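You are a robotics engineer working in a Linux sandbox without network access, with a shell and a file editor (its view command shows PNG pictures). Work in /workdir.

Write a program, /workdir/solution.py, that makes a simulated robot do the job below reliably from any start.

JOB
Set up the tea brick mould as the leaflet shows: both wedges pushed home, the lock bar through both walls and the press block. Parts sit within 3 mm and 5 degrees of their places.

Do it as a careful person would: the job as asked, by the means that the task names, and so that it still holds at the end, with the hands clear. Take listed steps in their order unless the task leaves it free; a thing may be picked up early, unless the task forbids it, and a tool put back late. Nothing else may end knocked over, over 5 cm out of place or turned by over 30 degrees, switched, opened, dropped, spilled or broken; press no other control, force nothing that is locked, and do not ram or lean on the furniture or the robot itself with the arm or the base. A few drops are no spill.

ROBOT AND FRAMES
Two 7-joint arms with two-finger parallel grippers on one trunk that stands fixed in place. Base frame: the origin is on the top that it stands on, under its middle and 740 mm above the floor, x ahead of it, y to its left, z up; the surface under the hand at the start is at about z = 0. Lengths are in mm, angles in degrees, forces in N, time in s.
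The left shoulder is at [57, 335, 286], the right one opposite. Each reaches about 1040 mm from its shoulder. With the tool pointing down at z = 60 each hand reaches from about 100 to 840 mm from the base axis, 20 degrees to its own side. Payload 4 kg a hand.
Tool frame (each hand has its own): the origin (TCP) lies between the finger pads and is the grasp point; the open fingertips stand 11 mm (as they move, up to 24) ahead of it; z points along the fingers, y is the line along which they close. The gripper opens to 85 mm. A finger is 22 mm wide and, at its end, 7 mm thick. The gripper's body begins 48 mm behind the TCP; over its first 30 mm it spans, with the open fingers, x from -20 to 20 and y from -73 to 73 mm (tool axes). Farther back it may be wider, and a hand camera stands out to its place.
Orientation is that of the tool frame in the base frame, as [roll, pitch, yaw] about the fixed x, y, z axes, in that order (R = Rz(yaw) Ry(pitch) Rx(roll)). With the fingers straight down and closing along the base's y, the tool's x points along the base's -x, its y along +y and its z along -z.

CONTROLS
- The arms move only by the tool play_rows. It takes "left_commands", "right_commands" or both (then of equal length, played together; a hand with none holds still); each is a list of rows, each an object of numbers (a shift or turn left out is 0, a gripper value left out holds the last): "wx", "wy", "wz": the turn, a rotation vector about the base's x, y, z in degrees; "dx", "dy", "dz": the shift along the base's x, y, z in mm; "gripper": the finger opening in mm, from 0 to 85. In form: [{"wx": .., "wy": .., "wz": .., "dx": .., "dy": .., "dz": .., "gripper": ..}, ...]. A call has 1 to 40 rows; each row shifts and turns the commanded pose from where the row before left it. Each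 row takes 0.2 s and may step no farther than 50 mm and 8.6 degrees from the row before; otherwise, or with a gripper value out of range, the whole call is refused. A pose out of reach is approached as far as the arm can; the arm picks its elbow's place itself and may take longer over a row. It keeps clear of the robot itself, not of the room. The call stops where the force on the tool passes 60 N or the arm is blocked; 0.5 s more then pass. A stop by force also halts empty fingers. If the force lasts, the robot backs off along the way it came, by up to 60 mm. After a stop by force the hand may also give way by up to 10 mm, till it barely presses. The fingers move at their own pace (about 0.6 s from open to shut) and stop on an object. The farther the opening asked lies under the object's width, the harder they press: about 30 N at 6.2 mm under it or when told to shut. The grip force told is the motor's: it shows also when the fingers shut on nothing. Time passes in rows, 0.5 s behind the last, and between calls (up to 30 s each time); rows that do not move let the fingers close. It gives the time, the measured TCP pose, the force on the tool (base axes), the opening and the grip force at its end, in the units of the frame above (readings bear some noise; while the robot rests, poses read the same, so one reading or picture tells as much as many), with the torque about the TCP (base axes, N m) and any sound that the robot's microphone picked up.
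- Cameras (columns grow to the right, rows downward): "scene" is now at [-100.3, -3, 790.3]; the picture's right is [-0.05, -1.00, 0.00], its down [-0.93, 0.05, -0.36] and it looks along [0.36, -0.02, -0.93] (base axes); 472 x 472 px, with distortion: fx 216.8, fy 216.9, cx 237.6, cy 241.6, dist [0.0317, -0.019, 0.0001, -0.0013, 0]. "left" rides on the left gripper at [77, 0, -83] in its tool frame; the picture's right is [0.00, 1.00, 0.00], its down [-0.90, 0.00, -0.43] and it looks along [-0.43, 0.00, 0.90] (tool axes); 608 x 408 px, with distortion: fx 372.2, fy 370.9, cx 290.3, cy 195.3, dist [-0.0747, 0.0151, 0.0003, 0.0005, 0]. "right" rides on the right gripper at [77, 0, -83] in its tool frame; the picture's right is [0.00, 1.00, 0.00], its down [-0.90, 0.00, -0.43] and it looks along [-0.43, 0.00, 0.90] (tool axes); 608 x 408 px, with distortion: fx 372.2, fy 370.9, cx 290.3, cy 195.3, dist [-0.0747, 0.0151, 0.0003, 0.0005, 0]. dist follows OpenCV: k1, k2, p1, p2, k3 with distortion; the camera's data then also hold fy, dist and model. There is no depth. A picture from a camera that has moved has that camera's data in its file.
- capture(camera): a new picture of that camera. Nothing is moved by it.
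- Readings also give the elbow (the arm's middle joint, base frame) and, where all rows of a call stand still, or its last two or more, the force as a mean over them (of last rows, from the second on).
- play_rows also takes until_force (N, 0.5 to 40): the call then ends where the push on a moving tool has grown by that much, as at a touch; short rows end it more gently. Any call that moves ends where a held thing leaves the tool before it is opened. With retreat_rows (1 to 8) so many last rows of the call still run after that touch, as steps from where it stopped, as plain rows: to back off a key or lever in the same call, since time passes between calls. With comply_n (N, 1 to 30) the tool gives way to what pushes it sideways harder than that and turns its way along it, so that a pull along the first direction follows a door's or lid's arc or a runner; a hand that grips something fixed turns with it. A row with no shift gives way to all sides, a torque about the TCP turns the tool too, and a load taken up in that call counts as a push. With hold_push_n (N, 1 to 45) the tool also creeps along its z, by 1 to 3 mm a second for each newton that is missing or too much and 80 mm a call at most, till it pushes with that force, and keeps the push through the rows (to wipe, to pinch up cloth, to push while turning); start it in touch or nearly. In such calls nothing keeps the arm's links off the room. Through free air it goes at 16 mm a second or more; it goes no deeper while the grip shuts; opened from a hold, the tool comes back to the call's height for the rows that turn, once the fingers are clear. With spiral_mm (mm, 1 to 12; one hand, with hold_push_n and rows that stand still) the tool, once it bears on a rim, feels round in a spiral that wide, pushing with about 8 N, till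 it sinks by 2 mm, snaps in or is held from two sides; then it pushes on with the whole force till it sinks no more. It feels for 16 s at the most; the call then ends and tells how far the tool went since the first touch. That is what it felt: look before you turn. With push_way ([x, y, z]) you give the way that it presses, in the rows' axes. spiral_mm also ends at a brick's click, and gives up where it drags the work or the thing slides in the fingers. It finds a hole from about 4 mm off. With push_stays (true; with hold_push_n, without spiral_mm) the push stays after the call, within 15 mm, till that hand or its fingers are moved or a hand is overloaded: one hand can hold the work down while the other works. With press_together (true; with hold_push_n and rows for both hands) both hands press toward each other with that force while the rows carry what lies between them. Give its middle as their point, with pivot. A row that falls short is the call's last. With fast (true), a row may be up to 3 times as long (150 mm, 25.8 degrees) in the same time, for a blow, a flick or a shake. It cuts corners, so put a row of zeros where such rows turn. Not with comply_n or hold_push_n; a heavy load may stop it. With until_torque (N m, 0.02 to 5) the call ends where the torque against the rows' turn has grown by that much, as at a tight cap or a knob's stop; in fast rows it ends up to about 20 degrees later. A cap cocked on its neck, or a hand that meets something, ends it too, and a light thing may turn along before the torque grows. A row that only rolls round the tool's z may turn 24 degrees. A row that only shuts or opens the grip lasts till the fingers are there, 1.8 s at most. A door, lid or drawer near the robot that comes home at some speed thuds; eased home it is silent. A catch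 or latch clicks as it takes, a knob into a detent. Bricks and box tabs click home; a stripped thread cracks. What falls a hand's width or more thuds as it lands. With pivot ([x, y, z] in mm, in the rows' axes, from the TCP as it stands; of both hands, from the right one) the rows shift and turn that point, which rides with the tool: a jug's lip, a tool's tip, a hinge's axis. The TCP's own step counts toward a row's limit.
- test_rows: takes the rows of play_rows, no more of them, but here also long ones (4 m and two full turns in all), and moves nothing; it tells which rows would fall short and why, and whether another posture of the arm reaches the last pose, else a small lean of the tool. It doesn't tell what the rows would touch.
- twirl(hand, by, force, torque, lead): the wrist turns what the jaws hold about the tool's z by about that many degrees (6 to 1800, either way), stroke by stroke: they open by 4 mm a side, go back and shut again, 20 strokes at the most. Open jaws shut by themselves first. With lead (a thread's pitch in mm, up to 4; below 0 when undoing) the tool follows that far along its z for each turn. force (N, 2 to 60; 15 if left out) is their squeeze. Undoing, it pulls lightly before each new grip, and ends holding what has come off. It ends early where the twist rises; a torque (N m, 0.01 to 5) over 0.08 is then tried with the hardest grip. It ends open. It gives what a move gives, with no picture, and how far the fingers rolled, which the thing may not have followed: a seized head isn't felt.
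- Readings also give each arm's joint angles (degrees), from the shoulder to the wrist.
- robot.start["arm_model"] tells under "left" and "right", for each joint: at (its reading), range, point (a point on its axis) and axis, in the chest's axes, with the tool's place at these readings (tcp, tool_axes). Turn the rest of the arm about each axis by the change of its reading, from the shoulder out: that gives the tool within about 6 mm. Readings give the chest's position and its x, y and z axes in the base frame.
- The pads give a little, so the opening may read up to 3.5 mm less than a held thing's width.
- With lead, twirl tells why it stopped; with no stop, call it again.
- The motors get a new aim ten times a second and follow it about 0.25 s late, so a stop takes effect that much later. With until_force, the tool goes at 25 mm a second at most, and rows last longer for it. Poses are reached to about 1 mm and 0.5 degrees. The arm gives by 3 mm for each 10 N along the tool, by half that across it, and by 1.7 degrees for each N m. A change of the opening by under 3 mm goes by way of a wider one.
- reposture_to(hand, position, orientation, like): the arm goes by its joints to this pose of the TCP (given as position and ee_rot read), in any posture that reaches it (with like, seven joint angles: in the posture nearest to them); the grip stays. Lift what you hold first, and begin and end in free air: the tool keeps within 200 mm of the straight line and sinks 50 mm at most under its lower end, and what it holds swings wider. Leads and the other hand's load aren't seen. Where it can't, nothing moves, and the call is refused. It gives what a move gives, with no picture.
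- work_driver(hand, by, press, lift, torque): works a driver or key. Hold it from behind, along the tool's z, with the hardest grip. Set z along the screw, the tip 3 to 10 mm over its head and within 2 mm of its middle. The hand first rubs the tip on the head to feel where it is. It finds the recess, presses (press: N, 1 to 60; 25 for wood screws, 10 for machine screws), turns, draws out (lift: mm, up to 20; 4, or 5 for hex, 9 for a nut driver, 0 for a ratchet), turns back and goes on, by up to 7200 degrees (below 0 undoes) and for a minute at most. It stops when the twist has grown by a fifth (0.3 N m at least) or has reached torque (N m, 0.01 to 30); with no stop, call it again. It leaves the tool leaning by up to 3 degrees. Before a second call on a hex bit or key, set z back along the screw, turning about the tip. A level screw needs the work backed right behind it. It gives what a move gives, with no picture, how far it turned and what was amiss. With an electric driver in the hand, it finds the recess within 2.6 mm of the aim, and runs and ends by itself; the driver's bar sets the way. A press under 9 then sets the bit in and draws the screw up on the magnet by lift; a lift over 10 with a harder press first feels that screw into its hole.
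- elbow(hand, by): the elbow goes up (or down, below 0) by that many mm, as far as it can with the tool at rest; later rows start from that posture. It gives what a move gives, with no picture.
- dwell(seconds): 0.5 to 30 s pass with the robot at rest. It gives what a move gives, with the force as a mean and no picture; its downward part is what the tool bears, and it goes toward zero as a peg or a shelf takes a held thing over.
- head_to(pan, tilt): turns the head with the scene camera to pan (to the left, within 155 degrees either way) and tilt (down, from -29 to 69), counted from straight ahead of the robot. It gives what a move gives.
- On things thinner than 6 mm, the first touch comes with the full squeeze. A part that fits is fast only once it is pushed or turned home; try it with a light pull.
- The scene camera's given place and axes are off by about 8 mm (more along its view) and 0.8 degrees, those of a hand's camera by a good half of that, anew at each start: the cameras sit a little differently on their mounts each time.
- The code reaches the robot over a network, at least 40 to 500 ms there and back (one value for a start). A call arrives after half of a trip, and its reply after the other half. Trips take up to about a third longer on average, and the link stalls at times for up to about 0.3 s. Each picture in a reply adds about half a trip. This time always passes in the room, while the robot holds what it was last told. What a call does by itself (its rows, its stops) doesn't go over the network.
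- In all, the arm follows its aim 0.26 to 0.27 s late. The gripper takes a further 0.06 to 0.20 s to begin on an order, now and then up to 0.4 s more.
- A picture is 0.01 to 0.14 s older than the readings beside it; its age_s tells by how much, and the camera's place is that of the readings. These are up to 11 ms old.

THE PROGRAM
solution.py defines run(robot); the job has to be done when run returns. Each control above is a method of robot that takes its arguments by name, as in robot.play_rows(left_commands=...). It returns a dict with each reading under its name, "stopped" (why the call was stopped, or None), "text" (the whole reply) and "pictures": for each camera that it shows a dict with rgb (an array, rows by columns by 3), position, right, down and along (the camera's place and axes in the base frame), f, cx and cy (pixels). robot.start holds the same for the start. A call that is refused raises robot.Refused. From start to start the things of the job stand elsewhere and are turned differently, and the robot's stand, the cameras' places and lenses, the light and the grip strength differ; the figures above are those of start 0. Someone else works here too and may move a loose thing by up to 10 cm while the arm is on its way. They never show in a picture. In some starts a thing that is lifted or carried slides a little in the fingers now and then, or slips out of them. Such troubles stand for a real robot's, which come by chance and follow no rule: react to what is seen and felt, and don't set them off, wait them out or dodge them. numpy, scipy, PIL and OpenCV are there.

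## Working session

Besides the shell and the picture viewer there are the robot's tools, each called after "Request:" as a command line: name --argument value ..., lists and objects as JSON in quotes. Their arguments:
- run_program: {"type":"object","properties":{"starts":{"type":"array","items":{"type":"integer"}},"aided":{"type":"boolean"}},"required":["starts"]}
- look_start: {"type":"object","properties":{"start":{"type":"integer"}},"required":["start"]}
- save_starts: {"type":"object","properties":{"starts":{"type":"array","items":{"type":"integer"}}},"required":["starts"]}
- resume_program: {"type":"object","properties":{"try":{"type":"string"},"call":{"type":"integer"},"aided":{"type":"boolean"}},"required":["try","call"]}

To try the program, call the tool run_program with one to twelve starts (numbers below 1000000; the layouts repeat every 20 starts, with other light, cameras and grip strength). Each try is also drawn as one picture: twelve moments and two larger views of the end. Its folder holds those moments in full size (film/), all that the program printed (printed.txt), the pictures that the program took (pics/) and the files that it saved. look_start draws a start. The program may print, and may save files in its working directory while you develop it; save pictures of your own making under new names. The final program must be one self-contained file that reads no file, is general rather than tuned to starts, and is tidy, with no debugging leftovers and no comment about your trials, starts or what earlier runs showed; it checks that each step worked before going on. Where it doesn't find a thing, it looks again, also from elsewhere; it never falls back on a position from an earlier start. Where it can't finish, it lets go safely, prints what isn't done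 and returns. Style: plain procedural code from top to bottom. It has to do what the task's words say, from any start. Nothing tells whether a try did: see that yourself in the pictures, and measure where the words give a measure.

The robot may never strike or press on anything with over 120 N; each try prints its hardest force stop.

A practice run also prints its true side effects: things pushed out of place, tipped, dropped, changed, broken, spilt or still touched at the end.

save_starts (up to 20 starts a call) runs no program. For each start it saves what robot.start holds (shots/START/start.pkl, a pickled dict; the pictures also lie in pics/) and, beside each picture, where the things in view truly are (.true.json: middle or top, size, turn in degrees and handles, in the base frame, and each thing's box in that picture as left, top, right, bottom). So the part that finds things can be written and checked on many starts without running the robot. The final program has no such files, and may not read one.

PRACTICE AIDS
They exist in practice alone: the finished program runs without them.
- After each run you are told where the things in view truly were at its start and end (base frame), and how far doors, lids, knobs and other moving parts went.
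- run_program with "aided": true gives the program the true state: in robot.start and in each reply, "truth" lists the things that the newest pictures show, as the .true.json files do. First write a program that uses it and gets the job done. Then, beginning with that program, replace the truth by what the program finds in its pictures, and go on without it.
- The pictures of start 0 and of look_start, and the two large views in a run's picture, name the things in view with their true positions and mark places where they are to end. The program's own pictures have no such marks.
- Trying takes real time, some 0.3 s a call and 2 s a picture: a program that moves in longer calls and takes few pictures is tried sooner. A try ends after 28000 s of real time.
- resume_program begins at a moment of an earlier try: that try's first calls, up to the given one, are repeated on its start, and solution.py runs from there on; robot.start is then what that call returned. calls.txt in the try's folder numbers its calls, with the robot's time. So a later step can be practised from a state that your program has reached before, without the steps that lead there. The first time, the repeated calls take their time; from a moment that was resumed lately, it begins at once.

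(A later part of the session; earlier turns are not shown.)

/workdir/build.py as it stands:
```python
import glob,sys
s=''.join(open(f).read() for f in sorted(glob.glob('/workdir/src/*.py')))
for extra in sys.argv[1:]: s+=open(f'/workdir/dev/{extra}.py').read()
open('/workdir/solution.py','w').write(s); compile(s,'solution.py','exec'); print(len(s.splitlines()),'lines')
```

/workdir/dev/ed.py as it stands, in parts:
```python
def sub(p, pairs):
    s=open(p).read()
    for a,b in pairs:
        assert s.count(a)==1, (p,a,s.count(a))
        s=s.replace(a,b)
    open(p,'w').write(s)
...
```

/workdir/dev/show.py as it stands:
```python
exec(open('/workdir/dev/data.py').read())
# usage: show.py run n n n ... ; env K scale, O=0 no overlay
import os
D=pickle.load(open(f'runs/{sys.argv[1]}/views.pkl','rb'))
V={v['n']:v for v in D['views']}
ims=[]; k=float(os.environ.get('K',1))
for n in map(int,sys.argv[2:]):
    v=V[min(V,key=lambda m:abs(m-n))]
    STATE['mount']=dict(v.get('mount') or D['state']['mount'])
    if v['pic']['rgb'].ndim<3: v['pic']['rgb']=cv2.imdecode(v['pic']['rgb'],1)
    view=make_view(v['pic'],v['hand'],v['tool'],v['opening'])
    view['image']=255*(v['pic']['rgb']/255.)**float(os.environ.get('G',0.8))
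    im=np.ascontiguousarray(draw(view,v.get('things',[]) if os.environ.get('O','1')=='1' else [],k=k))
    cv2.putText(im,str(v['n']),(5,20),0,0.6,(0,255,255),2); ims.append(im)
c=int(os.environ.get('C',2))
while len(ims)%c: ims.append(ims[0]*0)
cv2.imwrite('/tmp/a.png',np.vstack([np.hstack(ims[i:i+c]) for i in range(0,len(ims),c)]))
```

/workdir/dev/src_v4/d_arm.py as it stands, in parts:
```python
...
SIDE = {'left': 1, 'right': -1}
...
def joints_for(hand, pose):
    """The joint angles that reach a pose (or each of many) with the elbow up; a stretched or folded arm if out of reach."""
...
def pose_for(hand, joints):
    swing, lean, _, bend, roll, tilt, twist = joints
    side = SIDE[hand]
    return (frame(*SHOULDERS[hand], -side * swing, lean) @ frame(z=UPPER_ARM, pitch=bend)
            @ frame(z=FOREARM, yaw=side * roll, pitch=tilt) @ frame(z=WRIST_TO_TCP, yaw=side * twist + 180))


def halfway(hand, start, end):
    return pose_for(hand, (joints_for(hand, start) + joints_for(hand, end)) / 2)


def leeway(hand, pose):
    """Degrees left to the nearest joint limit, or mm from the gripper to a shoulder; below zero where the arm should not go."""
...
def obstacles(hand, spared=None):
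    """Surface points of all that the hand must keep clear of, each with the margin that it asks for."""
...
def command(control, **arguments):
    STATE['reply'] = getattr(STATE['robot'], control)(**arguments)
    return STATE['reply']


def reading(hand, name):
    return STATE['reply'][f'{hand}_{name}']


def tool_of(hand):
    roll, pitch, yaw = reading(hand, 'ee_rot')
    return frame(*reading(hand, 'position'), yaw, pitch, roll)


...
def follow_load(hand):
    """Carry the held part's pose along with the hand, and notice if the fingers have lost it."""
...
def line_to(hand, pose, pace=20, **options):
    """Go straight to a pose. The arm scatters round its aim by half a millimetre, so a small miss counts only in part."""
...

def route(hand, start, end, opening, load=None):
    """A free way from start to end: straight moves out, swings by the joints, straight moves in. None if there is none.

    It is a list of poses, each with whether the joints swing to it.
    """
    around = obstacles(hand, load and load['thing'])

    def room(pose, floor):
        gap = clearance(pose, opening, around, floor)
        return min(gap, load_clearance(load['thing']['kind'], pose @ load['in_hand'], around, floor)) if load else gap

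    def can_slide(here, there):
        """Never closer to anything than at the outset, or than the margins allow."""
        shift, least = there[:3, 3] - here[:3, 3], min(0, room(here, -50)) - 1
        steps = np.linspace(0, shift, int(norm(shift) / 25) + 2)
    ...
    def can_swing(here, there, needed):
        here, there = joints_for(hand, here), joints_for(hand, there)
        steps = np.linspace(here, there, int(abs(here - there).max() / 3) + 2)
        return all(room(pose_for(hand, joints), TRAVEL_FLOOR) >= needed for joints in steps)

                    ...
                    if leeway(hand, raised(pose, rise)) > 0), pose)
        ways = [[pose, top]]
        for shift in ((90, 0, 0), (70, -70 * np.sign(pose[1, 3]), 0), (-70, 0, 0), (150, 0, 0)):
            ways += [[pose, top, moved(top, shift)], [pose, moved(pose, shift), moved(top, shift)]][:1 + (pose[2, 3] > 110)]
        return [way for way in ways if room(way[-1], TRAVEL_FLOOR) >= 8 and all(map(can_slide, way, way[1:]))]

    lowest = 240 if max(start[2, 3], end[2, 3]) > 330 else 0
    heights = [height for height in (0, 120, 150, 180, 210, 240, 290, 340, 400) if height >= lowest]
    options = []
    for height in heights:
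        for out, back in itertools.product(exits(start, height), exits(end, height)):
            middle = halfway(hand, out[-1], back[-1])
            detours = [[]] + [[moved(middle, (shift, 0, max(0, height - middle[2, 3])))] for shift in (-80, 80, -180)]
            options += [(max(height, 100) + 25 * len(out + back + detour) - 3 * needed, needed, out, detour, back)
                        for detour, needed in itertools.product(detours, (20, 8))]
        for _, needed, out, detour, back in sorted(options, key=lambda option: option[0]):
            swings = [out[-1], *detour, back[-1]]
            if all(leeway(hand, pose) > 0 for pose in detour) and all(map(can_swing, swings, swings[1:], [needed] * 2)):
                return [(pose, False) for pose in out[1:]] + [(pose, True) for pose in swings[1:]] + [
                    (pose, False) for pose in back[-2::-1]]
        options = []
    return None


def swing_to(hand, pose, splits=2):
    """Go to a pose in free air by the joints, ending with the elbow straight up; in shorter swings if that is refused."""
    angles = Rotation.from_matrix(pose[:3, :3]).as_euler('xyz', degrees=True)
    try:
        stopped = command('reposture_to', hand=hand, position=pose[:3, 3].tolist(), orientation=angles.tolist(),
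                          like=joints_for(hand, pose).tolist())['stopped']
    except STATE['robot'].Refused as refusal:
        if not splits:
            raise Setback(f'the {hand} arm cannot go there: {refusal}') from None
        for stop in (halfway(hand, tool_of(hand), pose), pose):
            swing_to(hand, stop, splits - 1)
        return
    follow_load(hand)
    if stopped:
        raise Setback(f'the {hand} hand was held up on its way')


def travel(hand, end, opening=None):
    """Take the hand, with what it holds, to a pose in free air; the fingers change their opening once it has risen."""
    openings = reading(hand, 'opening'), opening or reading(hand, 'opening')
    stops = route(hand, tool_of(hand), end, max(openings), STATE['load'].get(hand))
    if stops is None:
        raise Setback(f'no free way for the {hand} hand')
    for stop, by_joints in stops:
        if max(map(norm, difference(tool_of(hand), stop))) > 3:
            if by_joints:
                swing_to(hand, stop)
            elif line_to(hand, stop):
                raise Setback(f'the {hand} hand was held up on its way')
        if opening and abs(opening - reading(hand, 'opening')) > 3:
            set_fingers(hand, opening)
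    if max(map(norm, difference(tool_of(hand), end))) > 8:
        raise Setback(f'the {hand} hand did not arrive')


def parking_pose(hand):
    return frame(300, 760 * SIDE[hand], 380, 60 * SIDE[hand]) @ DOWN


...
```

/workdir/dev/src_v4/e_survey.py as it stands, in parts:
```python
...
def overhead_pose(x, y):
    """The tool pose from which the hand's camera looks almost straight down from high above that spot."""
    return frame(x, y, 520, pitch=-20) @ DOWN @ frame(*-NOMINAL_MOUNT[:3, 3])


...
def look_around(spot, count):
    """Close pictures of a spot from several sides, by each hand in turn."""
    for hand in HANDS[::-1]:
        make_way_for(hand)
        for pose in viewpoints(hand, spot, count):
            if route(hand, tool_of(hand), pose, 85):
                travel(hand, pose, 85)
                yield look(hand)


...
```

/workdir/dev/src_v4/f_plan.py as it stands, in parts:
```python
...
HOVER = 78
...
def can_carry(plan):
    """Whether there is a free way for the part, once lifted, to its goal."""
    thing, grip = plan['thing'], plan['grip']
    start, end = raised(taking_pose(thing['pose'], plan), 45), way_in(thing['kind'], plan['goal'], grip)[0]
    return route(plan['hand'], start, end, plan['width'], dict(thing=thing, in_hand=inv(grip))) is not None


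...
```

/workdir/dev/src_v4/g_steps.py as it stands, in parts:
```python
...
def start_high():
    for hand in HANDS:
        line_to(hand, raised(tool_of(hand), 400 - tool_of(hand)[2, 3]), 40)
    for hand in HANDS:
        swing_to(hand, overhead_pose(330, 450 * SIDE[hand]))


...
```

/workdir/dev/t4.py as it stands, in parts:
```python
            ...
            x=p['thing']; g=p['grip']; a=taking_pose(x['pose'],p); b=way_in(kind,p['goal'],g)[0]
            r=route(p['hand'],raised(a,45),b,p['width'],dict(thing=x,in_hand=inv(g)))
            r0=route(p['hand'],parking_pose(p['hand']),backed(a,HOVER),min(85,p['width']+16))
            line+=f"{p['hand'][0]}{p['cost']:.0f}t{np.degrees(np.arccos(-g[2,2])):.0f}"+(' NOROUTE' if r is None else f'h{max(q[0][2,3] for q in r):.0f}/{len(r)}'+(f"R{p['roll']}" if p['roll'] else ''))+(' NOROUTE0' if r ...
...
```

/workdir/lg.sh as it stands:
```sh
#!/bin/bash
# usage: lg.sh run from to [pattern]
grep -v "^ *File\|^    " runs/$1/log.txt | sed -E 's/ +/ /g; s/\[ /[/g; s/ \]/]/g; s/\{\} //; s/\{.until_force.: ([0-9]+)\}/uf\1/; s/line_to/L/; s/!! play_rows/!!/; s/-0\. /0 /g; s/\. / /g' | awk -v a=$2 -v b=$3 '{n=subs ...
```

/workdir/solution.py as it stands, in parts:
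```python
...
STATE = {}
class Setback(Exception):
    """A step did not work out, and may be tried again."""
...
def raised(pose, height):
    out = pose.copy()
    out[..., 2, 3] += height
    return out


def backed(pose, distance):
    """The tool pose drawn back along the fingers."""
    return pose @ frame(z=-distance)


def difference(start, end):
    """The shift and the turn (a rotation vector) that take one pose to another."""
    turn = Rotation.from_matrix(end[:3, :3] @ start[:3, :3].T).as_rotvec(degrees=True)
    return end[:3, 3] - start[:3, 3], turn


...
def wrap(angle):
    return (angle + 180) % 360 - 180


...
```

```bash
cd /workdir && python - <<'E'
exec(open('dev/ed.py').read())
sub('src/d_arm.py',[
('''def halfway(hand, start, end):
    return pose_for(hand, (joints_for(hand, start) + joints_for(hand, end)) / 2)
''','''def posture_at(hand, pose):
    """The joint angles after a straight move to a pose; the wrist stays the way round that it is now."""
    joints = joints_for(hand, pose)
    other_way = wrap(joints * (1, 1, 1, 1, 1, -1, 1) + (0, 0, 0, 0, 180, 0, 180))
    return min(joints, other_way, key=lambda angles: norm(angles - reading(hand, 'joint angles')))
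'''),
('''def route(hand, start, end, opening, load=None):
    """A free way from start to end: straight moves out, swings by the joints, straight moves in. None if there is none.

    It is a list of poses, each with whether the joints swing to it.
    """
    around = obstacles(hand, load and load['thing'])
''','''def route(hand, end, opening, load=None, start=None):
    """A free way to a pose: straight moves out, swings by the joints, straight moves in. None if there is none.

    It is a list of poses, each with whether the joints swing to it. It begins where the hand is, unless a start is given.
    """
    start, first_posture = (tool_of(hand), posture_at) if start is None else (start, joints_for)
    around = obstacles(hand, load and load['thing'])
'''),
('''        here, there = joints_for(hand, here), joints_for(hand, there)
''',''),
('''            middle = halfway(hand, out[-1], back[-1])
''','''            middle = pose_for(hand, (first_posture(hand, out[-1]) + joints_for(hand, back[-1])) / 2)
'''),
('''            swings = [out[-1], *detour, back[-1]]
            if all(leeway(hand, pose) > 0 for pose in detour) and all(map(can_swing, swings, swings[1:], [needed] * 2)):
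                return [(pose, False) for pose in out[1:]] + [(pose, True) for pose in swings[1:]] + [
                    (pose, False) for pose in back[-2::-1]]
        options = []
''','''            swings = [*detour, back[-1]]
            postures = [first_posture(hand, out[-1]), *(joints_for(hand, pose) for pose in swings)]
            if all(leeway(hand, pose) > 0 for pose in detour) and all(map(can_swing, postures, postures[1:], [needed] * 2)):
                legs = (out[1:], False), (swings, True), (back[-2::-1], False)
                return [(pose, by_joints) for poses, by_joints in legs for pose in poses]
'''),
('''    options = []
    for height in heights:
''','''    for height in heights:
        options = []
'''),
('''def swing_to(hand, pose, splits=2):
    """Go to a pose in free air by the joints, ending with the elbow straight up; in shorter swings if that is refused."""
    angles = Rotation.from_matrix(pose[:3, :3]).as_euler('xyz', degrees=True)
    try:
        stopped = command('reposture_to', hand=hand, position=pose[:3, 3].tolist(), orientation=angles.tolist(),
                          like=joints_for(hand, pose).tolist())['stopped']
    except STATE['robot'].Refused as refusal:
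        if not splits:
            raise Setback(f'the {hand} arm cannot go there: {refusal}') from None
        for stop in (halfway(hand, tool_of(hand), pose), pose):
            swing_to(hand, stop, splits - 1)
        return
    follow_load(hand)
    if stopped:
''','''def is_at(hand, pose, within):
    return max(map(norm, difference(tool_of(hand), pose))) <= within


def swing_to(hand, joints, splits=2):
    """Go to a posture in free air by the joints; if that is refused, in shorter swings, and at last in straight moves."""
    pose = pose_for(hand, joints)
    angles = Rotation.from_matrix(pose[:3, :3]).as_euler('xyz', degrees=True)
    try:
        command('reposture_to', hand=hand, position=pose[:3, 3].tolist(), orientation=angles.tolist(), like=joints.tolist())
    except STATE['robot'].Refused:
        if splits:
            swing_to(hand, (posture_at(hand, tool_of(hand)) + joints) / 2, splits - 1)
            swing_to(hand, joints, splits - 1)
        else:
            line_to(hand, pose)
    follow_load(hand)
    if STATE['reply']['stopped'] or not is_at(hand, pose, 8):
'''),
('''route(hand, tool_of(hand), end, max(openings)''','''route(hand, end, max(openings)'''),
('''        if max(map(norm, difference(tool_of(hand), stop))) > 3:
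            if by_joints:
                swing_to(hand, stop)
''','''        if not is_at(hand, stop, 3):
            if by_joints:
                swing_to(hand, joints_for(hand, stop))
'''),
('''    if max(map(norm, difference(tool_of(hand), end))) > 8:
''','''    if not is_at(hand, end, 8):
'''),
])
sub('src/e_survey.py',[("route(hand, tool_of(hand), pose, 85)","route(hand, pose, 85)")])
sub('src/f_plan.py',[("route(plan['hand'], start, end, plan['width'], dict(thing=thing, in_hand=inv(grip)))","route(plan['hand'], end, plan['width'], dict(thing=thing, in_hand=inv(grip)), start)")])
sub('src/g_steps.py',[("swing_to(hand, overhead_pose(330, 450 * SIDE[hand]))","swing_to(hand, joints_for(hand, overhead_pose(330, 450 * SIDE[hand])))")])
sub('dev/stress.py',[("route(hand, tool_of(hand), pose,","route(hand, pose,")])
sub('dev/t4.py',[("route(p['hand'],raised(a,45),b,p['width'],dict(thing=x,in_hand=inv(g)))","route(p['hand'],b,p['width'],dict(thing=x,in_hand=inv(g)),raised(a,45))"),("route(p['hand'],parking_pose(p['hand']),backed(a,HOVER),min(85,p['width']+16))","route(p['hand'],backed(a,HOVER),min(85,p['width']+16),None,parking_pose(p['hand']))")])
E
cat dev/stress.py; python dev/mkresume.py 027_start80 247 dev/one_part.py; python -c "
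import ast;ast.parse(open('solution.py').read())"; W=250 ./lg.sh 027_start83 0 400 "SETBACK|shifted" 
```

```text
# deliberate drops over and beside the mould (development only)
import os
_rng = np.random.default_rng(int.from_bytes(os.urandom(4), 'big'))
_carry, _dropped = carry, []
def carry(plan):
    kind, hand = plan['thing']['kind'], plan['hand']
    step = parts_done()
    if 'seat' in plan['goal'] and step not in _dropped:
        _dropped.append(step)
        if _rng.random() < _CHANCE:
            end = way_in(kind, plan['goal'], plan['grip'])[0]
            back = unit((tool_of(hand) - end)[:3, 3] * (1, 1, 0))
            pose = moved(end, back * _rng.uniform(0, 90) + (*_rng.normal(0, 12, 2), _rng.uniform(10, 35)), (0, 0, _rng.normal(0, 10)))
            if route(hand, pose, plan['width'], STATE['load'][hand]) and leeway(hand, pose) > 0:
                travel(hand, pose)
                log('######## DROP', kind, _six(inv(the_bed()['pose']) @ plan['thing']['pose']))
                del STATE['load'][hand]; STATE['dropped'].add(kind)
                set_fingers(hand, plan['width'] + 7)
                raise Setback('deliberate drop')
    return _carry(plan)
_CHANCE = 0.5
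_trace('find_anyhow', lambda r, v, k, known, spot: f"{k} spot {spot} " + (f"{_six(r['pose'])} {r['score']:.2f}" if r else 'None') + ' truth ' + str([(t['centre'], t['yaw'], t['tilt']) for t in STATE['truth'] or [] if NAMES_.get(t['name']) == k]) + (f" middle {middle_of(r)}" if r else ''))
NAMES_ = {'iron mould bed': 'bed', 'brass pattern plate': 'plate', 'long mould wall': 'long wall', 'short mould wall': 'short wall', 'dark wedge': 'wedge', 'press block': 'press block', 'steel lock bar': 'lock bar'}
_ff = find_fallen
def find_fallen(views, kind):
    _STATES['fallen', _N[0]] = dict(_state(), kind=kind, n_views=len(views))
    return _ff(views, kind)
1792 lines
[61 236s] L SETBACK the plate slipped out of the fingers
[61 236s] carry SETBACK the plate slipped out of the fingers
[321 993s] carry SETBACK the press block has shifted in the fingers
```

Request:
resume_program --try "027_start80" --call 247 --aided true

```text
start 80: the program ran to its end; ended at 1024 s after 75 calls; force stops 0; side effects: none; picture: runs/028_start80/film.png
truly, at the start (base frame, mm): iron mould bed middle [194.0, 90.0, 19.0], turned 112.0 degrees; brass pattern plate middle [262.0, 268.0, 6.0], turned 53.0 degrees; long mould wall middle [364.0, 216.0, 36.0], turned -86.0 degrees; short mould wall middle [455.0, 310.0, 18.0], turned -59.0 degrees; dark wedge middle [410.0, 252.0, 19.0], turned 59.0 degrees; long mould wall middle [329.0, -112.0, 36.0], turned -96.0 degrees; short mould wall middle [386.0, -220.0, 18.0], turned 173.0 degrees; dark wedge middle [87.0, -236.0, 19.0], turned -134.0 degrees; press block middle [147.0, -75.0, 31.0], turned -179.0 degrees; steel lock bar middle [350.0, 43.0, 5.0], turned -158.0 degrees; brick mould leaflet middle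 [544.0, 60.0, 133.0], turned -90.0 degrees; flask collar middle [300.0, -435.0, 15.0], turned -90.0 degrees
truly, at the end (base frame, mm): iron mould bed middle [194.0, 90.0, 19.0], turned 112.0 degrees; brass pattern plate middle [194.0, 90.0, 21.0], turned -68.0 degrees; long mould wall middle [226.0, 104.0, 46.0], turned -68.0 degrees; short mould wall middle [175.0, 135.0, 36.0], turned 112.0 degrees; dark wedge middle [410.0, 252.0, 19.0], turned 59.0 degrees; long mould wall middle [162.0, 77.0, 46.0], turned 112.0 degrees; short mould wall middle [212.0, 45.0, 36.0], turned 113.0 degrees; dark wedge middle [87.0, -236.0, 19.0], turned -134.0 degrees; press block middle [147.0, -75.0, 31.0], turned -179.0 degrees; steel lock bar middle [350.0, 43.0, 5.0], turned -158.0 degrees; leaf basket middle [310.0, -780.0, 27.0], turned -90.0 degrees; glass flask middle [245.0, -650.0, 60.0], turned -90.0 degrees; tea flask leaflet middle [489.0, -650.0, 133.0], turned -90.0 degrees; bamboo flask cap middle [325.0, -535.0, 17.0], turned -90.0 degrees; grip sleeve middle [205.0, -515.0, 28.0], turned -90.0 degrees
```

```bash
cd /workdir && W=220 ./lg.sh 028_start80 0 400 "REFUSED|SETBACK|travel|====|check_load"; echo; W=260 ./lg.sh 027_start83 300 335
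```

```text
[247 798s] next_carry ==== short wall left grip [18.9 22.5 17.9 -90 0 140.] roll 0 op 52 cost 7.1 stage [403.9 -279.5 31.1 60 -90 0.]
[252 831s] travel left [395 -226 88 -180 -40 -90.] dq 180
[260 848s] !! REFUSED reposture_to {'hand': 'left', 'position': [445.92473562780145, -213.9868909798481, 130.0857663136026], 'orientation': [-179.99999999999994, 49.869256333298914, 150.00000000000003], 'like': [66.95940
[261 848s] !! REFUSED reposture_to {'hand': 'left', 'position': [414.1863377971717, -360.66184188305516, 216.98542697356112], 'orientation': [113.98593294017105, 5.7656781995924975, 22.59918069625551], 'like': [58.806337
[264 857s] !! REFUSED reposture_to {'hand': 'left', 'position': [445.92473562780145, -213.9868909798481, 130.0857663136026], 'orientation': [-179.99999999999994, 49.869256333298914, 150.00000000000003], 'like': [66.95940
[267 867s] travel left [375.9 -284 130.1 -180 49.9 150.] dq 180
[268 867s] check_load 0.79 in_hand [0.6 17.9 29.3 -90 40.9 180.]
[272 880s] next_carry ==== short wall right grip [30.5 0 29.3 180 -40 180.] roll 0 op 28 cost 6.5 stage [395 -295 -0.2 0 0 90.]
[274 897s] travel left [300 760 380 180 0 60.] dq 1
[277 906s] travel right [359.4 -356.6 111.7 -180 50 -120.] dq 1
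[287 933s] travel right [395 -264.2 109.3 -180 -40.1 -90.] dq 1
[288 933s] check_load 0.71 in_hand [4.5 0 42.4 -180 40.1 -180.]
[292 947s] next_carry ==== short wall right grip [0 0 39.7 180 0 180.] roll 0 op 28 cost -1.0 seat 0
[294 954s] travel right [395 -295 117.5 180 0 -90.] dq 0
[302 973s] travel right [176.2 134.4 135.7 -180 0 22.6] dq 0
[303 973s] check_load 0.89 in_hand [-0.8 0 43 -180 0.2 -179.9]
[306 977s] check_load 0.85 in_hand [-0.8 0.1 43 -180 0.2 -179.9]
[322 1024s] travel right [300 -760 380 180 0 -60.] dq 0

[300 936s] L (5,) uf5 err [-0.5 0.3 -1 0 0 0.] F [-0.7, -0.1, -0.6] op 0.2
[301 936s] !! touch [-1.0, -0.1, 1.2] []
[301 940s] L (2,) uf28 err [-0.9 -0.4 13.5 -0.2 0.3 -0.1] F [-1.0, -0.1, 1.2] op 0.2
[302 942s] L (3,) err [0.8 1 0.4 0.3 -0.1 -0.1] F [-0.1, 0.3, 0.4] op 0.2
[303 942s] !! touch [-0.2, -0.2, 0.8] []
[303 945s] L (1,) uf4 err [0.6 0.7 3.7 0.3 -0.1 -0.] F [-0.2, -0.2, 0.8] op 0.2
[304 948s] L (5,) uf12 err [0.1 -0.5 0.4 0 0 -0.1] F [-0.5, 0.8, -0.3] op 0.2
[305 948s] check_mould 0.76 bed [214.1 426.8 103.4] sh[0.2 -0.9 0 0.1 0 -0.1] we[-0.1 0.2 0 0 0 -0.]
[305 948s] carry True
[305 948s] next_carry ==== press block right grip [-5 0 61.8 180 -20 0.] roll 0 op 30 cost 0.9 seat 0
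[306 953s] L () err [0 0.3 1.2 0 0 0.1] F [-0.4, 0.3, -0.1] op 0.2
[307 958s] travel left [300 760 380 180 0 60.] dq 2
[308 960s] set_fingers 29.7 -> 29.4 grip 0.0 F [-0.4, -0.3, 0.3]
[311 970s] L () err [1.2 0.6 -0.9 0 0.1 -0.2] F [-0.1, 0.4, -0.2] op 29.4
[311 970s] travel right [153.6 122 134.9 180 -20 146.8] dq 2
[312 970s] fit_either_way press block 0.94 [126.3 139.2 -0.2 0 0 147.]
[313 973s] L (5,) uf6 err [0.2 -0.2 -0.1 0 0.1 0.2] F [1.2, -0.2, 0.1] op 29.4
[314 977s] L (5,) uf6 err [1.7 -0.9 0.4 0 0.1 0.2] F [0.6, -0.7, -0.5] op 29.4
[315 978s] L (5,) uf6 err [0.3 -0.7 1.1 0.1 0.1 0.1] F [-0.9, -0.3, -0.5] op 29.4
[316 980s] set_fingers 0.0 -> 13.6 grip 40.0 F [-0.5, -0.4, 0.3]
[317 984s] L (5,) uf12 err [0.6 0.4 0.2 0 0 -0.1] F [0.5, 0.3, -1.0] op 13.6
[317 984s] pick True
[318 987s] L () err [-0.2 -0.6 0.5 0 0 0.] F [0.2, -1.0, -1.1] op 13.6
[320 993s] travel right [215.3 421.9 157.2 -180 -20 103.4] dq 1
[321 993s] check_load 0.32 in_hand [-16 0.1 61.2 180 -19.6 0.]
[321 993s] carry SETBACK the press block has shifted in the fingers
[322 996s] set_fingers 7.2 -> 8.2 grip 0.0 F [-0.1, 0.1, 0.8]
[323 1000s] L (5,) uf12 err [0.2 -0.1 1.2 0 0 0.] F [-0.3, 0.2, -0.2] op 8.2
[324 1002s] L (5,) uf12 err [0.7 0.1 0 0.5 0.1 0.3] F [0.3, -0.5, -0.7] op 13.6
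[326 1008s] travel right [130.8 136.2 142.8 -180 -19.6 147.] dq 2
[327 1008s] check_load 0.02 in_hand [-16 -0.1 61.2 -180 -19.6 -0.]
[328 1008s] !! touch [-0.2, -0.8, -0.1] []
[328 1013s] L (5,) uf4 err [0.7 0.4 17.1 0.1 0 -0.1] F [-0.2, -0.8, -0.1] op 13.6
[329 1015s] set_fingers 20.7 -> 21.4 grip 0.0 F [0.6, 0.1, -0.1]
[330 1020s] L (5,) uf12 err [-1.5 -0.5 0.6 0 0 0.1] F [-0.7, 0.7, 0.6] op 21.4
[331 1022s] L () err [-0.4 -1.3 0.1 0 0 0.] F [0.4, -0.6, 0.6] op 21.4
[333 1031s] travel right [300 -760 380 180 0 -60.] dq 0
[334 1033s] set_fingers 85.0 -> 85.0 grip 0.0 F [-0.5, 0.0, -0.4]
[335 1037s] travel left [286.1 450 415.7 180 -20 0.] dq 1
```

```bash
cd /workdir && export OMP_NUM_THREADS=1 OPENBLAS_NUM_THREADS=1 && python dev/show.py 027_start83 321 327 && W=200 ./lg.sh 027_start83 335 380 "look_again|====|SETBACK|check_load"; grep -A12 "look_again" runs/027_start83/log.txt | tail -14 | cut -c1-140
```

```text
--
[387 1237s] look_again 
      bed [214.6 428.   -0.2  -0.    0.  103.5] 0.75
      lock bar [352.2 424.   -0.2  -0.    0.  102.3] 0.85
      press block [183.3 101.7  53.9 143.9  89.9 -70.1] 0.79
[387 1237s] next_carry ==== press block right grip [-45.5   0.   23.9 180.  -50.1   0. ] roll 0 op 68 cost 10.8 stage [410.   35.   -0.2   0
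[388 1252s] line_to () {} err [-0.7 -0.5  0.7  0.   0.2 -0. ] F [-0.7, 0.1, 0.8] op 85.0
[389 1260s] travel left [300. 760. 380. 180.   0.  60.] dq 1
[390 1262s] set_fingers 68.4 -> 68.6 grip 0.0 F [0.5, -0.2, 0.5]
[392 1273s] line_to () {} err [-0.5 -0.9  1.1 -0.2 -0.2  0.2] F [0.7, -0.2, 0.7] op 68.6
[393 1275s] line_to () {} err [ 0.7 -0.5 -0.7 -0.2 -0.2  0.2] F [-0.1, 0.1, 0.3] op 68.6
[393 1275s] travel right [ 121.9  143.2  159.1 -179.9   40.   146.1] dq 3
[395 1278s] line_to (5,) {'until_force': 6} err [ 0.3  1.3 -1.1 -0.1 -0.1  0. ] F [-0.2, -0.8, 0.5] op 68.6
[396 1282s] line_to (5,) {'until_force': 6} err [-0.6  0.4 -0.2 -0.1 -0.1  0. ] F [-0.4, -0.5, -0.6] op 68.6
```

View /tmp/a.png

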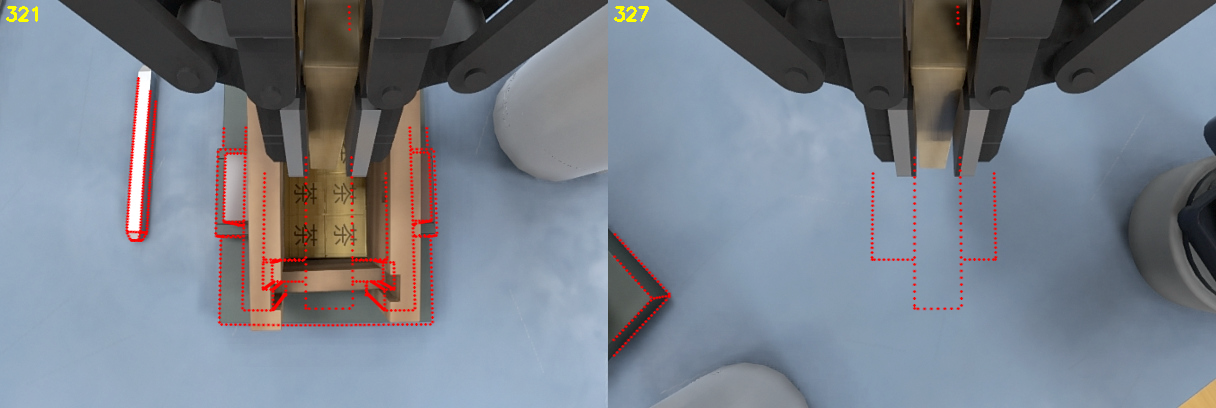

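```bash
cd /workdir && rm -rf dev/src_v5 && cp -r src dev/src_v5 && python build.py debug
```

```text
1774 lines
```

Request:
run_program --starts '[90,91,92,93,94,95,96,97,98,99]' --aided true

```text
start 90: the program ran to its end; ended at 742 s after 278 calls; force stops 0; side effects: none; picture: runs/029_start90/film.png
truly, at the start (base frame, mm): iron mould bed middle [219.0, 123.0, 19.0], turned 85.0 degrees; brass pattern plate middle [50.0, 192.0, 6.0], turned 46.0 degrees; long mould wall middle [350.0, 334.0, 36.0], turned -87.0 degrees; short mould wall middle [303.0, 309.0, 18.0], turned 15.0 degrees; dark wedge middle [440.0, 100.0, 19.0], turned -137.0 degrees; long mould wall middle [337.0, -149.0, 36.0], turned -93.0 degrees; short mould wall middle [173.0, -225.0, 18.0], turned 90.0 degrees; dark wedge middle [85.0, 61.0, 19.0], turned -16.0 degrees; press block middle [116.0, -124.0, 31.0], turned -98.0 degrees; steel lock bar middle [276.0, -44.0, 5.0], turned 92.0 degrees; brick mould leaflet middle [592.0, 165.0, 133.0], turned -89.0 degrees; flask collar middle [350.0, -385.0, 15.0], turned -90.0 degrees
truly, at the end (base frame, mm): iron mould bed middle [219.0, 123.0, 19.0], turned 85.0 degrees; long mould wall middle [184.0, 127.0, 46.0], turned 85.0 degrees; short mould wall middle [223.0, 171.0, 36.0], turned 84.0 degrees; dark wedge middle [269.0, 119.0, 37.0], turned -95.0 degrees; long mould wall middle [253.0, 120.0, 46.0], turned -95.0 degrees; short mould wall middle [214.0, 75.0, 36.0], turned 84.0 degrees; dark wedge middle [169.0, 129.0, 37.0], turned 85.0 degrees; press block middle [218.0, 123.0, 71.0], turned 85.0 degrees; steel lock bar middle [217.0, 123.0, 66.0], turned 84.0 degrees; leaf basket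 middle [360.0, -730.0, 27.0], turned -90.0 degrees; glass flask middle [295.0, -600.0, 60.0], turned -90.0 degrees; tea flask leaflet middle [539.0, -600.0, 133.0], turned -90.0 degrees
The mould is set up.

start 91: the program ran to its end; ended at 721 s after 268 calls; force stops 0; side effects: none; picture: runs/029_start91/film.png
truly, at the start (base frame, mm): iron mould bed middle [299.0, -30.0, 19.0], turned -10.0 degrees; brass pattern plate middle [135.0, 48.0, 6.0], turned -23.0 degrees; long mould wall middle [419.0, 183.0, 36.0], turned -67.0 degrees; short mould wall middle [324.0, 109.0, 18.0], turned 162.0 degrees; dark wedge middle [313.0, 351.0, 19.0], turned -32.0 degrees; long mould wall middle [322.0, -215.0, 36.0], turned -91.0 degrees; short mould wall middle [450.0, -294.0, 18.0], turned 76.0 degrees; dark wedge middle [396.0, -166.0, 19.0], turned 57.0 degrees; press block middle [237.0, -201.0, 31.0], turned 104.0 degrees; steel lock bar middle [448.0, -102.0, 5.0], turned -170.0 degrees; brick mould leaflet middle [581.0, -6.0, 133.0], turned -91.0 degrees; flask collar middle [350.0, -485.0, 15.0], turned -90.0 degrees
truly, at the end (base frame, mm): iron mould bed middle [299.0, -30.0, 19.0], turned -10.0 degrees; long mould wall middle [306.0, 4.0, 46.0], turned -10.0 degrees; short mould wall middle [253.0, -22.0, 36.0], turned 170.0 degrees; dark wedge middle [291.0, -79.0, 37.0], turned 170.0 degrees; long mould wall middle [294.0, -64.0, 46.0], turned 170.0 degrees; short mould wall middle [348.0, -39.0, 36.0], turned -10.0 degrees; dark wedge middle [309.0, 20.0, 37.0], turned -10.0 degrees; press block middle [300.0, -30.0, 71.0], turned 170.0 degrees; steel lock bar middle [300.0, -29.0, 66.0], turned 169.0 degrees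; glass flask middle [295.0, -700.0, 60.0], turned -90.0 degrees; leaf basket middle [360.0, -830.0, 27.0], turned -90.0 degrees; tea flask leaflet middle [539.0, -700.0, 133.0], turned -90.0 degrees; grip sleeve middle [255.0, -565.0, 28.0], turned -90.0 degrees; bamboo flask cap middle [375.0, -585.0, 17.0], turned -90.0 degrees
The mould is set up.

start 92: the program ran to its end; ended at 733 s after 269 calls; force stops 0; side effects: none; picture: runs/029_start92/film.png
truly, at the start (base frame, mm): iron mould bed middle [273.0, 11.0, 19.0], turned -89.0 degrees; brass pattern plate middle [238.0, 197.0, 6.0], turned -107.0 degrees; long mould wall middle [391.0, 218.0, 36.0], turned -118.0 degrees; short mould wall middle [231.0, 361.0, 18.0], turned 62.0 degrees; dark wedge middle [432.0, -2.0, 19.0], turned 38.0 degrees; long mould wall middle [427.0, -237.0, 36.0], turned -113.0 degrees; short mould wall middle [119.0, 50.0, 18.0], turned -68.0 degrees; dark wedge middle [110.0, -198.0, 19.0], turned 155.0 degrees; press block middle [113.0, -78.0, 31.0], turned 30.0 degrees; steel lock bar middle [315.0, -167.0, 5.0], turned -7.0 degrees; brick mould leaflet middle [594.0, 10.0, 133.0], turned -90.0 degrees
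truly, at the end (base frame, mm): iron mould bed middle [273.0, 11.0, 19.0], turned -89.0 degrees; long mould wall middle [238.0, 10.0, 46.0], turned 91.0 degrees; short mould wall middle [274.0, -37.0, 36.0], turned -89.0 degrees; long mould wall middle [307.0, 12.0, 46.0], turned -89.0 degrees; short mould wall middle [272.0, 59.0, 36.0], turned 91.0 degrees; dark wedge middle [222.0, 10.0, 37.0], turned 91.0 degrees; press block middle [273.0, 11.0, 71.0], turned -89.0 degrees; steel lock bar middle [273.0, 12.0, 66.0], turned -88.0 degrees; glass flask middle [295.0, -700.0, 60.0], turned -90.0 degrees; leaf basket middle [360.0, -830.0, 27.0], turned -90.0 degrees; tea flask leaflet middle [539.0, -700.0, 133.0], turned -90.0 degrees; grip sleeve middle [255.0, -565.0, 28.0], turned -90.0 degrees; bamboo flask cap middle [375.0, -585.0, 17.0], turned -90.0 degrees
The mould is set up.

start 93: the program ran to its end; ended at 1003 s after 347 calls; force stops 0; side effects: none; picture: runs/029_start93/film.png
truly, at the start (base frame, mm): iron mould bed middle [316.0, -16.0, 19.0], turned -94.0 degrees; brass pattern plate middle [161.0, 42.0, 6.0], turned -102.0 degrees; long mould wall middle [371.0, 259.0, 36.0], turned -90.0 degrees; short mould wall middle [435.0, 145.0, 18.0], turned 126.0 degrees; dark wedge middle [313.0, 222.0, 19.0], turned -176.0 degrees; long mould wall middle [390.0, -192.0, 36.0], turned -83.0 degrees; short mould wall middle [153.0, -103.0, 18.0], turned -73.0 degrees; dark wedge middle [336.0, -196.0, 19.0], turned -26.0 degrees; press block middle [244.0, -296.0, 31.0], turned -93.0 degrees; steel lock bar middle [436.0, 11.0, 5.0], turned -8.0 degrees; brick mould leaflet middle [565.0, -113.0, 133.0], turned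 -89.0 degrees; flask collar middle [350.0, -485.0, 15.0], turned -90.0 degrees
truly, at the end (base frame, mm): iron mould bed middle [316.0, -16.0, 19.0], turned -94.0 degrees; long mould wall middle [281.0, -14.0, 46.0], turned 86.0 degrees; short mould wall middle [318.0, 32.0, 36.0], turned -94.0 degrees; dark wedge middle [366.0, -20.0, 37.0], turned -94.0 degrees; long mould wall middle [350.0, -19.0, 46.0], turned -94.0 degrees; short mould wall middle [312.0, -65.0, 36.0], turned -94.0 degrees; dark wedge middle [265.0, -13.0, 37.0], turned 86.0 degrees; press block middle [316.0, -17.0, 71.0], turned -94.0 degrees; steel lock bar middle [316.0, -16.0, 66.0], turned 86.0 degrees; glass flask middle [295.0, -700.0, 60.0], turned -90.0 degrees; tea tin middle [290.0, 790.0, 34.0], turned 90.0 degrees; leaf basket middle [360.0, -830.0, 27.0], turned -90.0 degrees; tea flask leaflet middle [539.0, -700.0, 133.0], turned -90.0 degrees; grip sleeve middle [255.0, -565.0, 28.0], turned -90.0 degrees; bamboo flask cap middle [375.0, -585.0, 17.0], turned -90.0 degrees
Setback: the plate slipped out of the fingers
The mould is set up.

start 94: the program ran to its end; ended at 828 s after 300 calls; force stops 0; side effects: none; picture: runs/029_start94/film.png
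truly, at the start (base frame, mm): iron mould bed middle [298.0, -104.0, 19.0], turned -82.0 degrees; brass pattern plate middle [318.0, 53.0, 6.0], turned -12.0 degrees; long mould wall middle [415.0, 92.0, 36.0], turned -77.0 degrees; short mould wall middle [463.0, -20.0, 18.0], turned -154.0 degrees; dark wedge middle [326.0, 235.0, 19.0], turned 83.0 degrees; long mould wall middle [454.0, -295.0, 36.0], turned -75.0 degrees; short mould wall middle [223.0, -267.0, 18.0], turned 42.0 degrees; dark wedge middle [366.0, -308.0, 19.0], turned -87.0 degrees; press block middle [110.0, -185.0, 31.0], turned -60.0 degrees; steel lock bar middle [204.0, 199.0, 5.0], turned 137.0 degrees; brick mould leaflet middle [600.0, -119.0, 133.0], turned -90.0 degrees
truly, at the end (base frame, mm): iron mould bed middle [298.0, -104.0, 19.0], turned -82.0 degrees; long mould wall middle [333.0, -99.0, 46.0], turned -82.0 degrees; short mould wall middle [304.0, -151.0, 36.0], turned 98.0 degrees; dark wedge middle [348.0, -98.0, 37.0], turned -82.0 degrees; long mould wall middle [264.0, -108.0, 46.0], turned 98.0 degrees; short mould wall middle [292.0, -56.0, 36.0], turned 98.0 degrees; dark wedge middle [249.0, -110.0, 37.0], turned 98.0 degrees; press block middle [298.0, -104.0, 71.0], turned 98.0 degrees; steel lock bar middle [297.0, -103.0, 66.0], turned 98.0 degrees; tea tin lid middle [290.0, 690.0, 81.0], turned 90.0 degrees; glass flask middle [295.0, -800.0, 60.0], turned -90.0 degrees; tea tin middle [290.0, 690.0, 34.0], turned 90.0 degrees; grip sleeve middle [255.0, -665.0, 28.0], turned -90.0 degrees; bamboo flask cap middle [375.0, -685.0, 17.0], turned -90.0 degrees; tea flask leaflet middle [539.0, -800.0, 133.0], turned -90.0 degrees; flask collar middle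 [350.0, -585.0, 15.0], turned -90.0 degrees
Setback: the fingers did not close on the plate
The mould is set up.

start 95: the program ran to its end; ended at 678 s after 262 calls; force stops 0; side effects: none; picture: runs/029_start95/film.png
truly, at the start (base frame, mm): iron mould bed middle [278.0, -22.0, 19.0], turned -96.0 degrees; brass pattern plate middle [166.0, 233.0, 6.0], turned 122.0 degrees; long mould wall middle [342.0, 152.0, 36.0], turned -99.0 degrees; short mould wall middle [265.0, 214.0, 18.0], turned 143.0 degrees; dark wedge middle [322.0, 256.0, 19.0], turned -104.0 degrees; long mould wall middle [347.0, -278.0, 36.0], turned -93.0 degrees; short mould wall middle [399.0, -336.0, 18.0], turned 136.0 degrees; dark wedge middle [290.0, -345.0, 19.0], turned -146.0 degrees; press block middle [273.0, -218.0, 31.0], turned -67.0 degrees; steel lock bar middle [117.0, -46.0, 5.0], turned 176.0 degrees; brick mould leaflet middle [538.0, -47.0, 133.0], turned -92.0 degrees
truly, at the end (base frame, mm): iron mould bed middle [278.0, -22.0, 19.0], turned -96.0 degrees; long mould wall middle [244.0, -19.0, 46.0], turned 84.0 degrees; short mould wall middle [284.0, 26.0, 36.0], turned -96.0 degrees; dark wedge middle [228.0, -17.0, 37.0], turned 84.0 degrees; long mould wall middle [313.0, -26.0, 46.0], turned -96.0 degrees; short mould wall middle [274.0, -70.0, 36.0], turned -96.0 degrees; press block middle [279.0, -23.0, 71.0], turned 84.0 degrees; steel lock bar middle [278.0, -23.0, 66.0], turned 84.0 degrees; glass flask middle [245.0, -750.0, 60.0], turned -90.0 degrees; tea flask leaflet middle [489.0, -750.0, 133.0], turned -90.0 degrees; tea tin middle [240.0, 740.0, 34.0], turned 90.0 degrees; leaf basket middle [310.0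, -880.0, 27.0], turned -90.0 degrees; bamboo flask cap middle [325.0, -635.0, 17.0], turned -90.0 degrees; grip sleeve middle [205.0, -615.0, 28.0], turned -90.0 degrees; flask collar middle [300.0, -535.0, 15.0], turned -90.0 degrees
The mould is set up.

start 96: the program ran to its end; ended at 1833 s after 574 calls; force stops 0; side effects: none; picture: runs/029_start96/film.png
truly, at the start (base frame, mm): iron mould bed middle [301.0, -14.0, 19.0], turned -92.0 degrees; brass pattern plate middle [250.0, 133.0, 6.0], turned -18.0 degrees; long mould wall middle [455.0, 157.0, 36.0], turned -87.0 degrees; short mould wall middle [112.0, -44.0, 18.0], turned 78.0 degrees; dark wedge middle [159.0, 250.0, 19.0], turned -73.0 degrees; long mould wall middle [399.0, -285.0, 36.0], turned -87.0 degrees; short mould wall middle [434.0, -65.0, 18.0], turned 70.0 degrees; dark wedge middle [151.0, -172.0, 19.0], turned -147.0 degrees; press block middle [201.0, -324.0, 31.0], turned 15.0 degrees; steel lock bar middle [268.0, -232.0, 5.0], turned 81.0 degrees; brick mould leaflet middle [600.0, -53.0, 133.0], turned -92.0 degrees
truly, at the end (base frame, mm): iron mould bed middle [301.0, -14.0, 19.0], turned -92.0 degrees; long mould wall middle [267.0, -13.0, 46.0], turned 88.0 degrees; short mould wall middle [300.0, -63.0, 36.0], turned -93.0 degrees; dark wedge middle [351.0, -16.0, 37.0], turned -92.0 degrees; long mould wall middle [336.0, -16.0, 46.0], turned -92.0 degrees; short mould wall middle [303.0, 33.0, 36.0], turned -93.0 degrees; dark wedge middle [251.0, -12.0, 37.0], turned 88.0 degrees; press block middle [301.0, -15.0, 71.0], turned 88.0 degrees; steel lock bar middle [302.0, -15.0, 66.0], turned 88.0 degrees; tea tin lid middle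 [290.0, 740.0, 81.0], turned 90.0 degrees; glass flask middle [295.0, -750.0, 60.0], turned -90.0 degrees; tea tin middle [290.0, 740.0, 34.0], turned 90.0 degrees; tea flask leaflet middle [539.0, -750.0, 133.0], turned -90.0 degrees; leaf basket middle [360.0, -880.0, 27.0], turned -90.0 degrees; grip sleeve middle [255.0, -615.0, 28.0], turned -90.0 degrees; bamboo flask cap middle [375.0, -635.0, 17.0], turned -90.0 degrees
Setback: the plate slipped out of the fingers
Setback: the short wall slipped out of the fingers
Setback: the short wall slipped out of the fingers
Setback: the lock bar slipped out of the fingers
The mould is set up.

start 97: the program ran to its end; ended at 1829 s after 612 calls; force stops 0; side effects: none; picture: runs/029_start97/film.png
truly, at the start (base frame, mm): iron mould bed middle [184.0, 8.0, 19.0], turned -168.0 degrees; brass pattern plate middle [310.0, 160.0, 6.0], turned 78.0 degrees; long mould wall middle [422.0, 224.0, 36.0], turned -90.0 degrees; short mould wall middle [442.0, 334.0, 18.0], turned 113.0 degrees; dark wedge middle [182.0, 197.0, 19.0], turned -54.0 degrees; long mould wall middle [384.0, -180.0, 36.0], turned -84.0 degrees; short mould wall middle [111.0, -209.0, 18.0], turned -162.0 degrees; dark wedge middle [156.0, -315.0, 19.0], turned 106.0 degrees; press block middle [248.0, -182.0, 31.0], turned 9.0 degrees; steel lock bar middle [374.0, -55.0, 5.0], turned 113.0 degrees; brick mould leaflet middle [561.0, -72.0, 133.0], turned -87.0 degrees; flask collar middle [350.0, -485.0, 15.0], turned -90.0 degrees
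truly, at the end (base frame, mm): iron mould bed middle [184.0, 8.0, 19.0], turned -168.0 degrees; long mould wall middle [177.0, 41.0, 46.0], turned 11.0 degrees; short mould wall middle [231.0, 17.0, 36.0], turned 12.0 degrees; dark wedge middle [174.0, 57.0, 37.0], turned 12.0 degrees; long mould wall middle [191.0, -26.0, 46.0], turned -168.0 degrees; short mould wall middle [137.0, -2.0, 36.0], turned 11.0 degrees; dark wedge middle [194.0, -42.0, 37.0], turned -168.0 degrees; press block middle [184.0, 7.0, 71.0], turned 11.0 degrees; steel lock bar middle [184.0, 7.0, 66.0], turned -168.0 degrees; glass flask middle [295.0, -700.0, 60.0], turned -90.0 degrees; tea tin middle [290.0, 790.0, 34.0], turned 90.0 degrees; leaf basket middle [360.0, -830.0, 27.0], turned -90.0 degrees; tea flask leaflet middle [539.0, -700.0, 133.0], turned -90.0 degrees; grip sleeve middle [255.0, -565.0, 28.0], turned -90.0 degrees; bamboo flask cap middle [375.0, -585.0, 17.0], turned -90.0 degrees
Setback: the short wall slipped out of the fingers
Setback: the wedge slipped out of the fingers
Setback: the wedge is not where it was
Setback: the press block slipped out of the fingers
The mould is set up.

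start 98: the program ran to its end; ended at 1315 s after 430 calls; force stops 0; side effects: none; picture: runs/029_start98/film.png
truly, at the start (base frame, mm): iron mould bed middle [273.0, 47.0, 19.0], turned -173.0 degrees; brass pattern plate middle [250.0, 260.0, 6.0], turned -175.0 degrees; long mould wall middle [393.0, 206.0, 36.0], turned -93.0 degrees; short mould wall middle [76.0, 107.0, 18.0], turned -145.0 degrees; dark wedge middle [327.0, 330.0, 19.0], turned -26.0 degrees; long mould wall middle [273.0, -126.0, 36.0], turned -66.0 degrees; short mould wall middle [167.0, -180.0, 18.0], turned -179.0 degrees; dark wedge middle [370.0, -102.0, 19.0], turned 108.0 degrees; press block middle [81.0, -241.0, 31.0], turned -178.0 degrees; steel lock bar middle [243.0, 190.0, 5.0], turned -95.0 degrees; brick mould leaflet middle [544.0, 64.0, 133.0], turned -88.0 degrees
truly, at the end (base frame, mm): iron mould bed middle [273.0, 47.0, 19.0], turned -173.0 degrees; long mould wall middle [277.0, 13.0, 46.0], turned -173.0 degrees; short mould wall middle [225.0, 41.0, 36.0], turned 7.0 degrees; dark wedge middle [280.0, -2.0, 37.0], turned -173.0 degrees; long mould wall middle [268.0, 81.0, 46.0], turned 7.0 degrees; short mould wall middle [321.0, 53.0, 36.0], turned 8.0 degrees; dark wedge middle [267.0, 97.0, 37.0], turned 7.0 degrees; press block middle [272.0, 47.0, 71.0], turned 7.0 degrees; steel lock bar middle [273.0, 46.0, 66.0], turned -173.0 degrees; leaf basket middle [310.0, -780.0, 27.0], turned -90.0 degrees; glass flask middle [245.0, -650.0, 60.0], turned -90.0 degrees; tea flask leaflet middle [489.0, -650.0, 133.0], turned -90.0 degrees; bamboo flask cap middle [325.0, -535.0, 17.0], turned -90.0 degrees; grip sleeve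 middle [205.0, -515.0, 28.0], turned -90.0 degrees
Setback: the wedge slipped out of the fingers
Setback: the press block slipped out of the fingers
The mould is set up.

start 99: the program ran to its end; ended at 764 s after 289 calls; force stops 0; side effects: none; picture: runs/029_start99/film.png
truly, at the start (base frame, mm): iron mould bed middle [202.0, -32.0, 19.0], turned 151.0 degrees; brass pattern plate middle [137.0, 239.0, 6.0], turned 165.0 degrees; long mould wall middle [344.0, 143.0, 36.0], turned -87.0 degrees; short mould wall middle [334.0, 348.0, 18.0], turned 135.0 degrees; dark wedge middle [139.0, 147.0, 19.0], turned -37.0 degrees; long mould wall middle [385.0, -159.0, 36.0], turned -95.0 degrees; short mould wall middle [270.0, -337.0, 18.0], turned -147.0 degrees; dark wedge middle [554.0, -162.0, 19.0], turned -174.0 degrees; press block middle [196.0, -223.0, 31.0], turned 101.0 degrees; steel lock bar middle [298.0, 153.0, 5.0], turned -2.0 degrees; brick mould leaflet middle [487.0, 142.0, 133.0], turned -89.0 degrees; flask collar middle [300.0, -485.0, 15.0], turned -90.0 degrees; bamboo flask cap middle [325.0, -585.0, 17.0], turned -90.0 degrees; grip sleeve middle [205.0, -565.0, 28.0], turned -90.0 degrees
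truly, at the end (base frame, mm): iron mould bed middle [202.0, -32.0, 19.0], turned 151.0 degrees; long mould wall middle [219.0, -2.0, 46.0], turned -29.0 degrees; short mould wall middle [160.0, -9.0, 36.0], turned 151.0 degrees; dark wedge middle [178.0, -76.0, 37.0], turned 151.0 degrees; long mould wall middle [186.0, -62.0, 46.0], turned 151.0 degrees; short mould wall middle [245.0, -56.0, 36.0], turned 151.0 degrees; dark wedge middle [226.0, 12.0, 37.0], turned -29.0 degrees; press block middle [203.0, -33.0, 71.0], turned -29.0 degrees; steel lock bar middle [203.0, -33.0, 66.0], turned 151.0 degrees; glass flask middle [245.0, -700.0, 60.0], turned -90.0 degrees; tea flask leaflet middle [489.0, -700.0, 133.0], turned -90.0 degrees; leaf basket middle [310.0, -830.0, 27.0], turned -90.0 degrees; bamboo flask cap middle [325.0, -585.0, 17.0], turned -90.0 degrees; grip sleeve middle [205.0, -565.0, 28.0], turned -90.0 degrees
The mould is set up.
```

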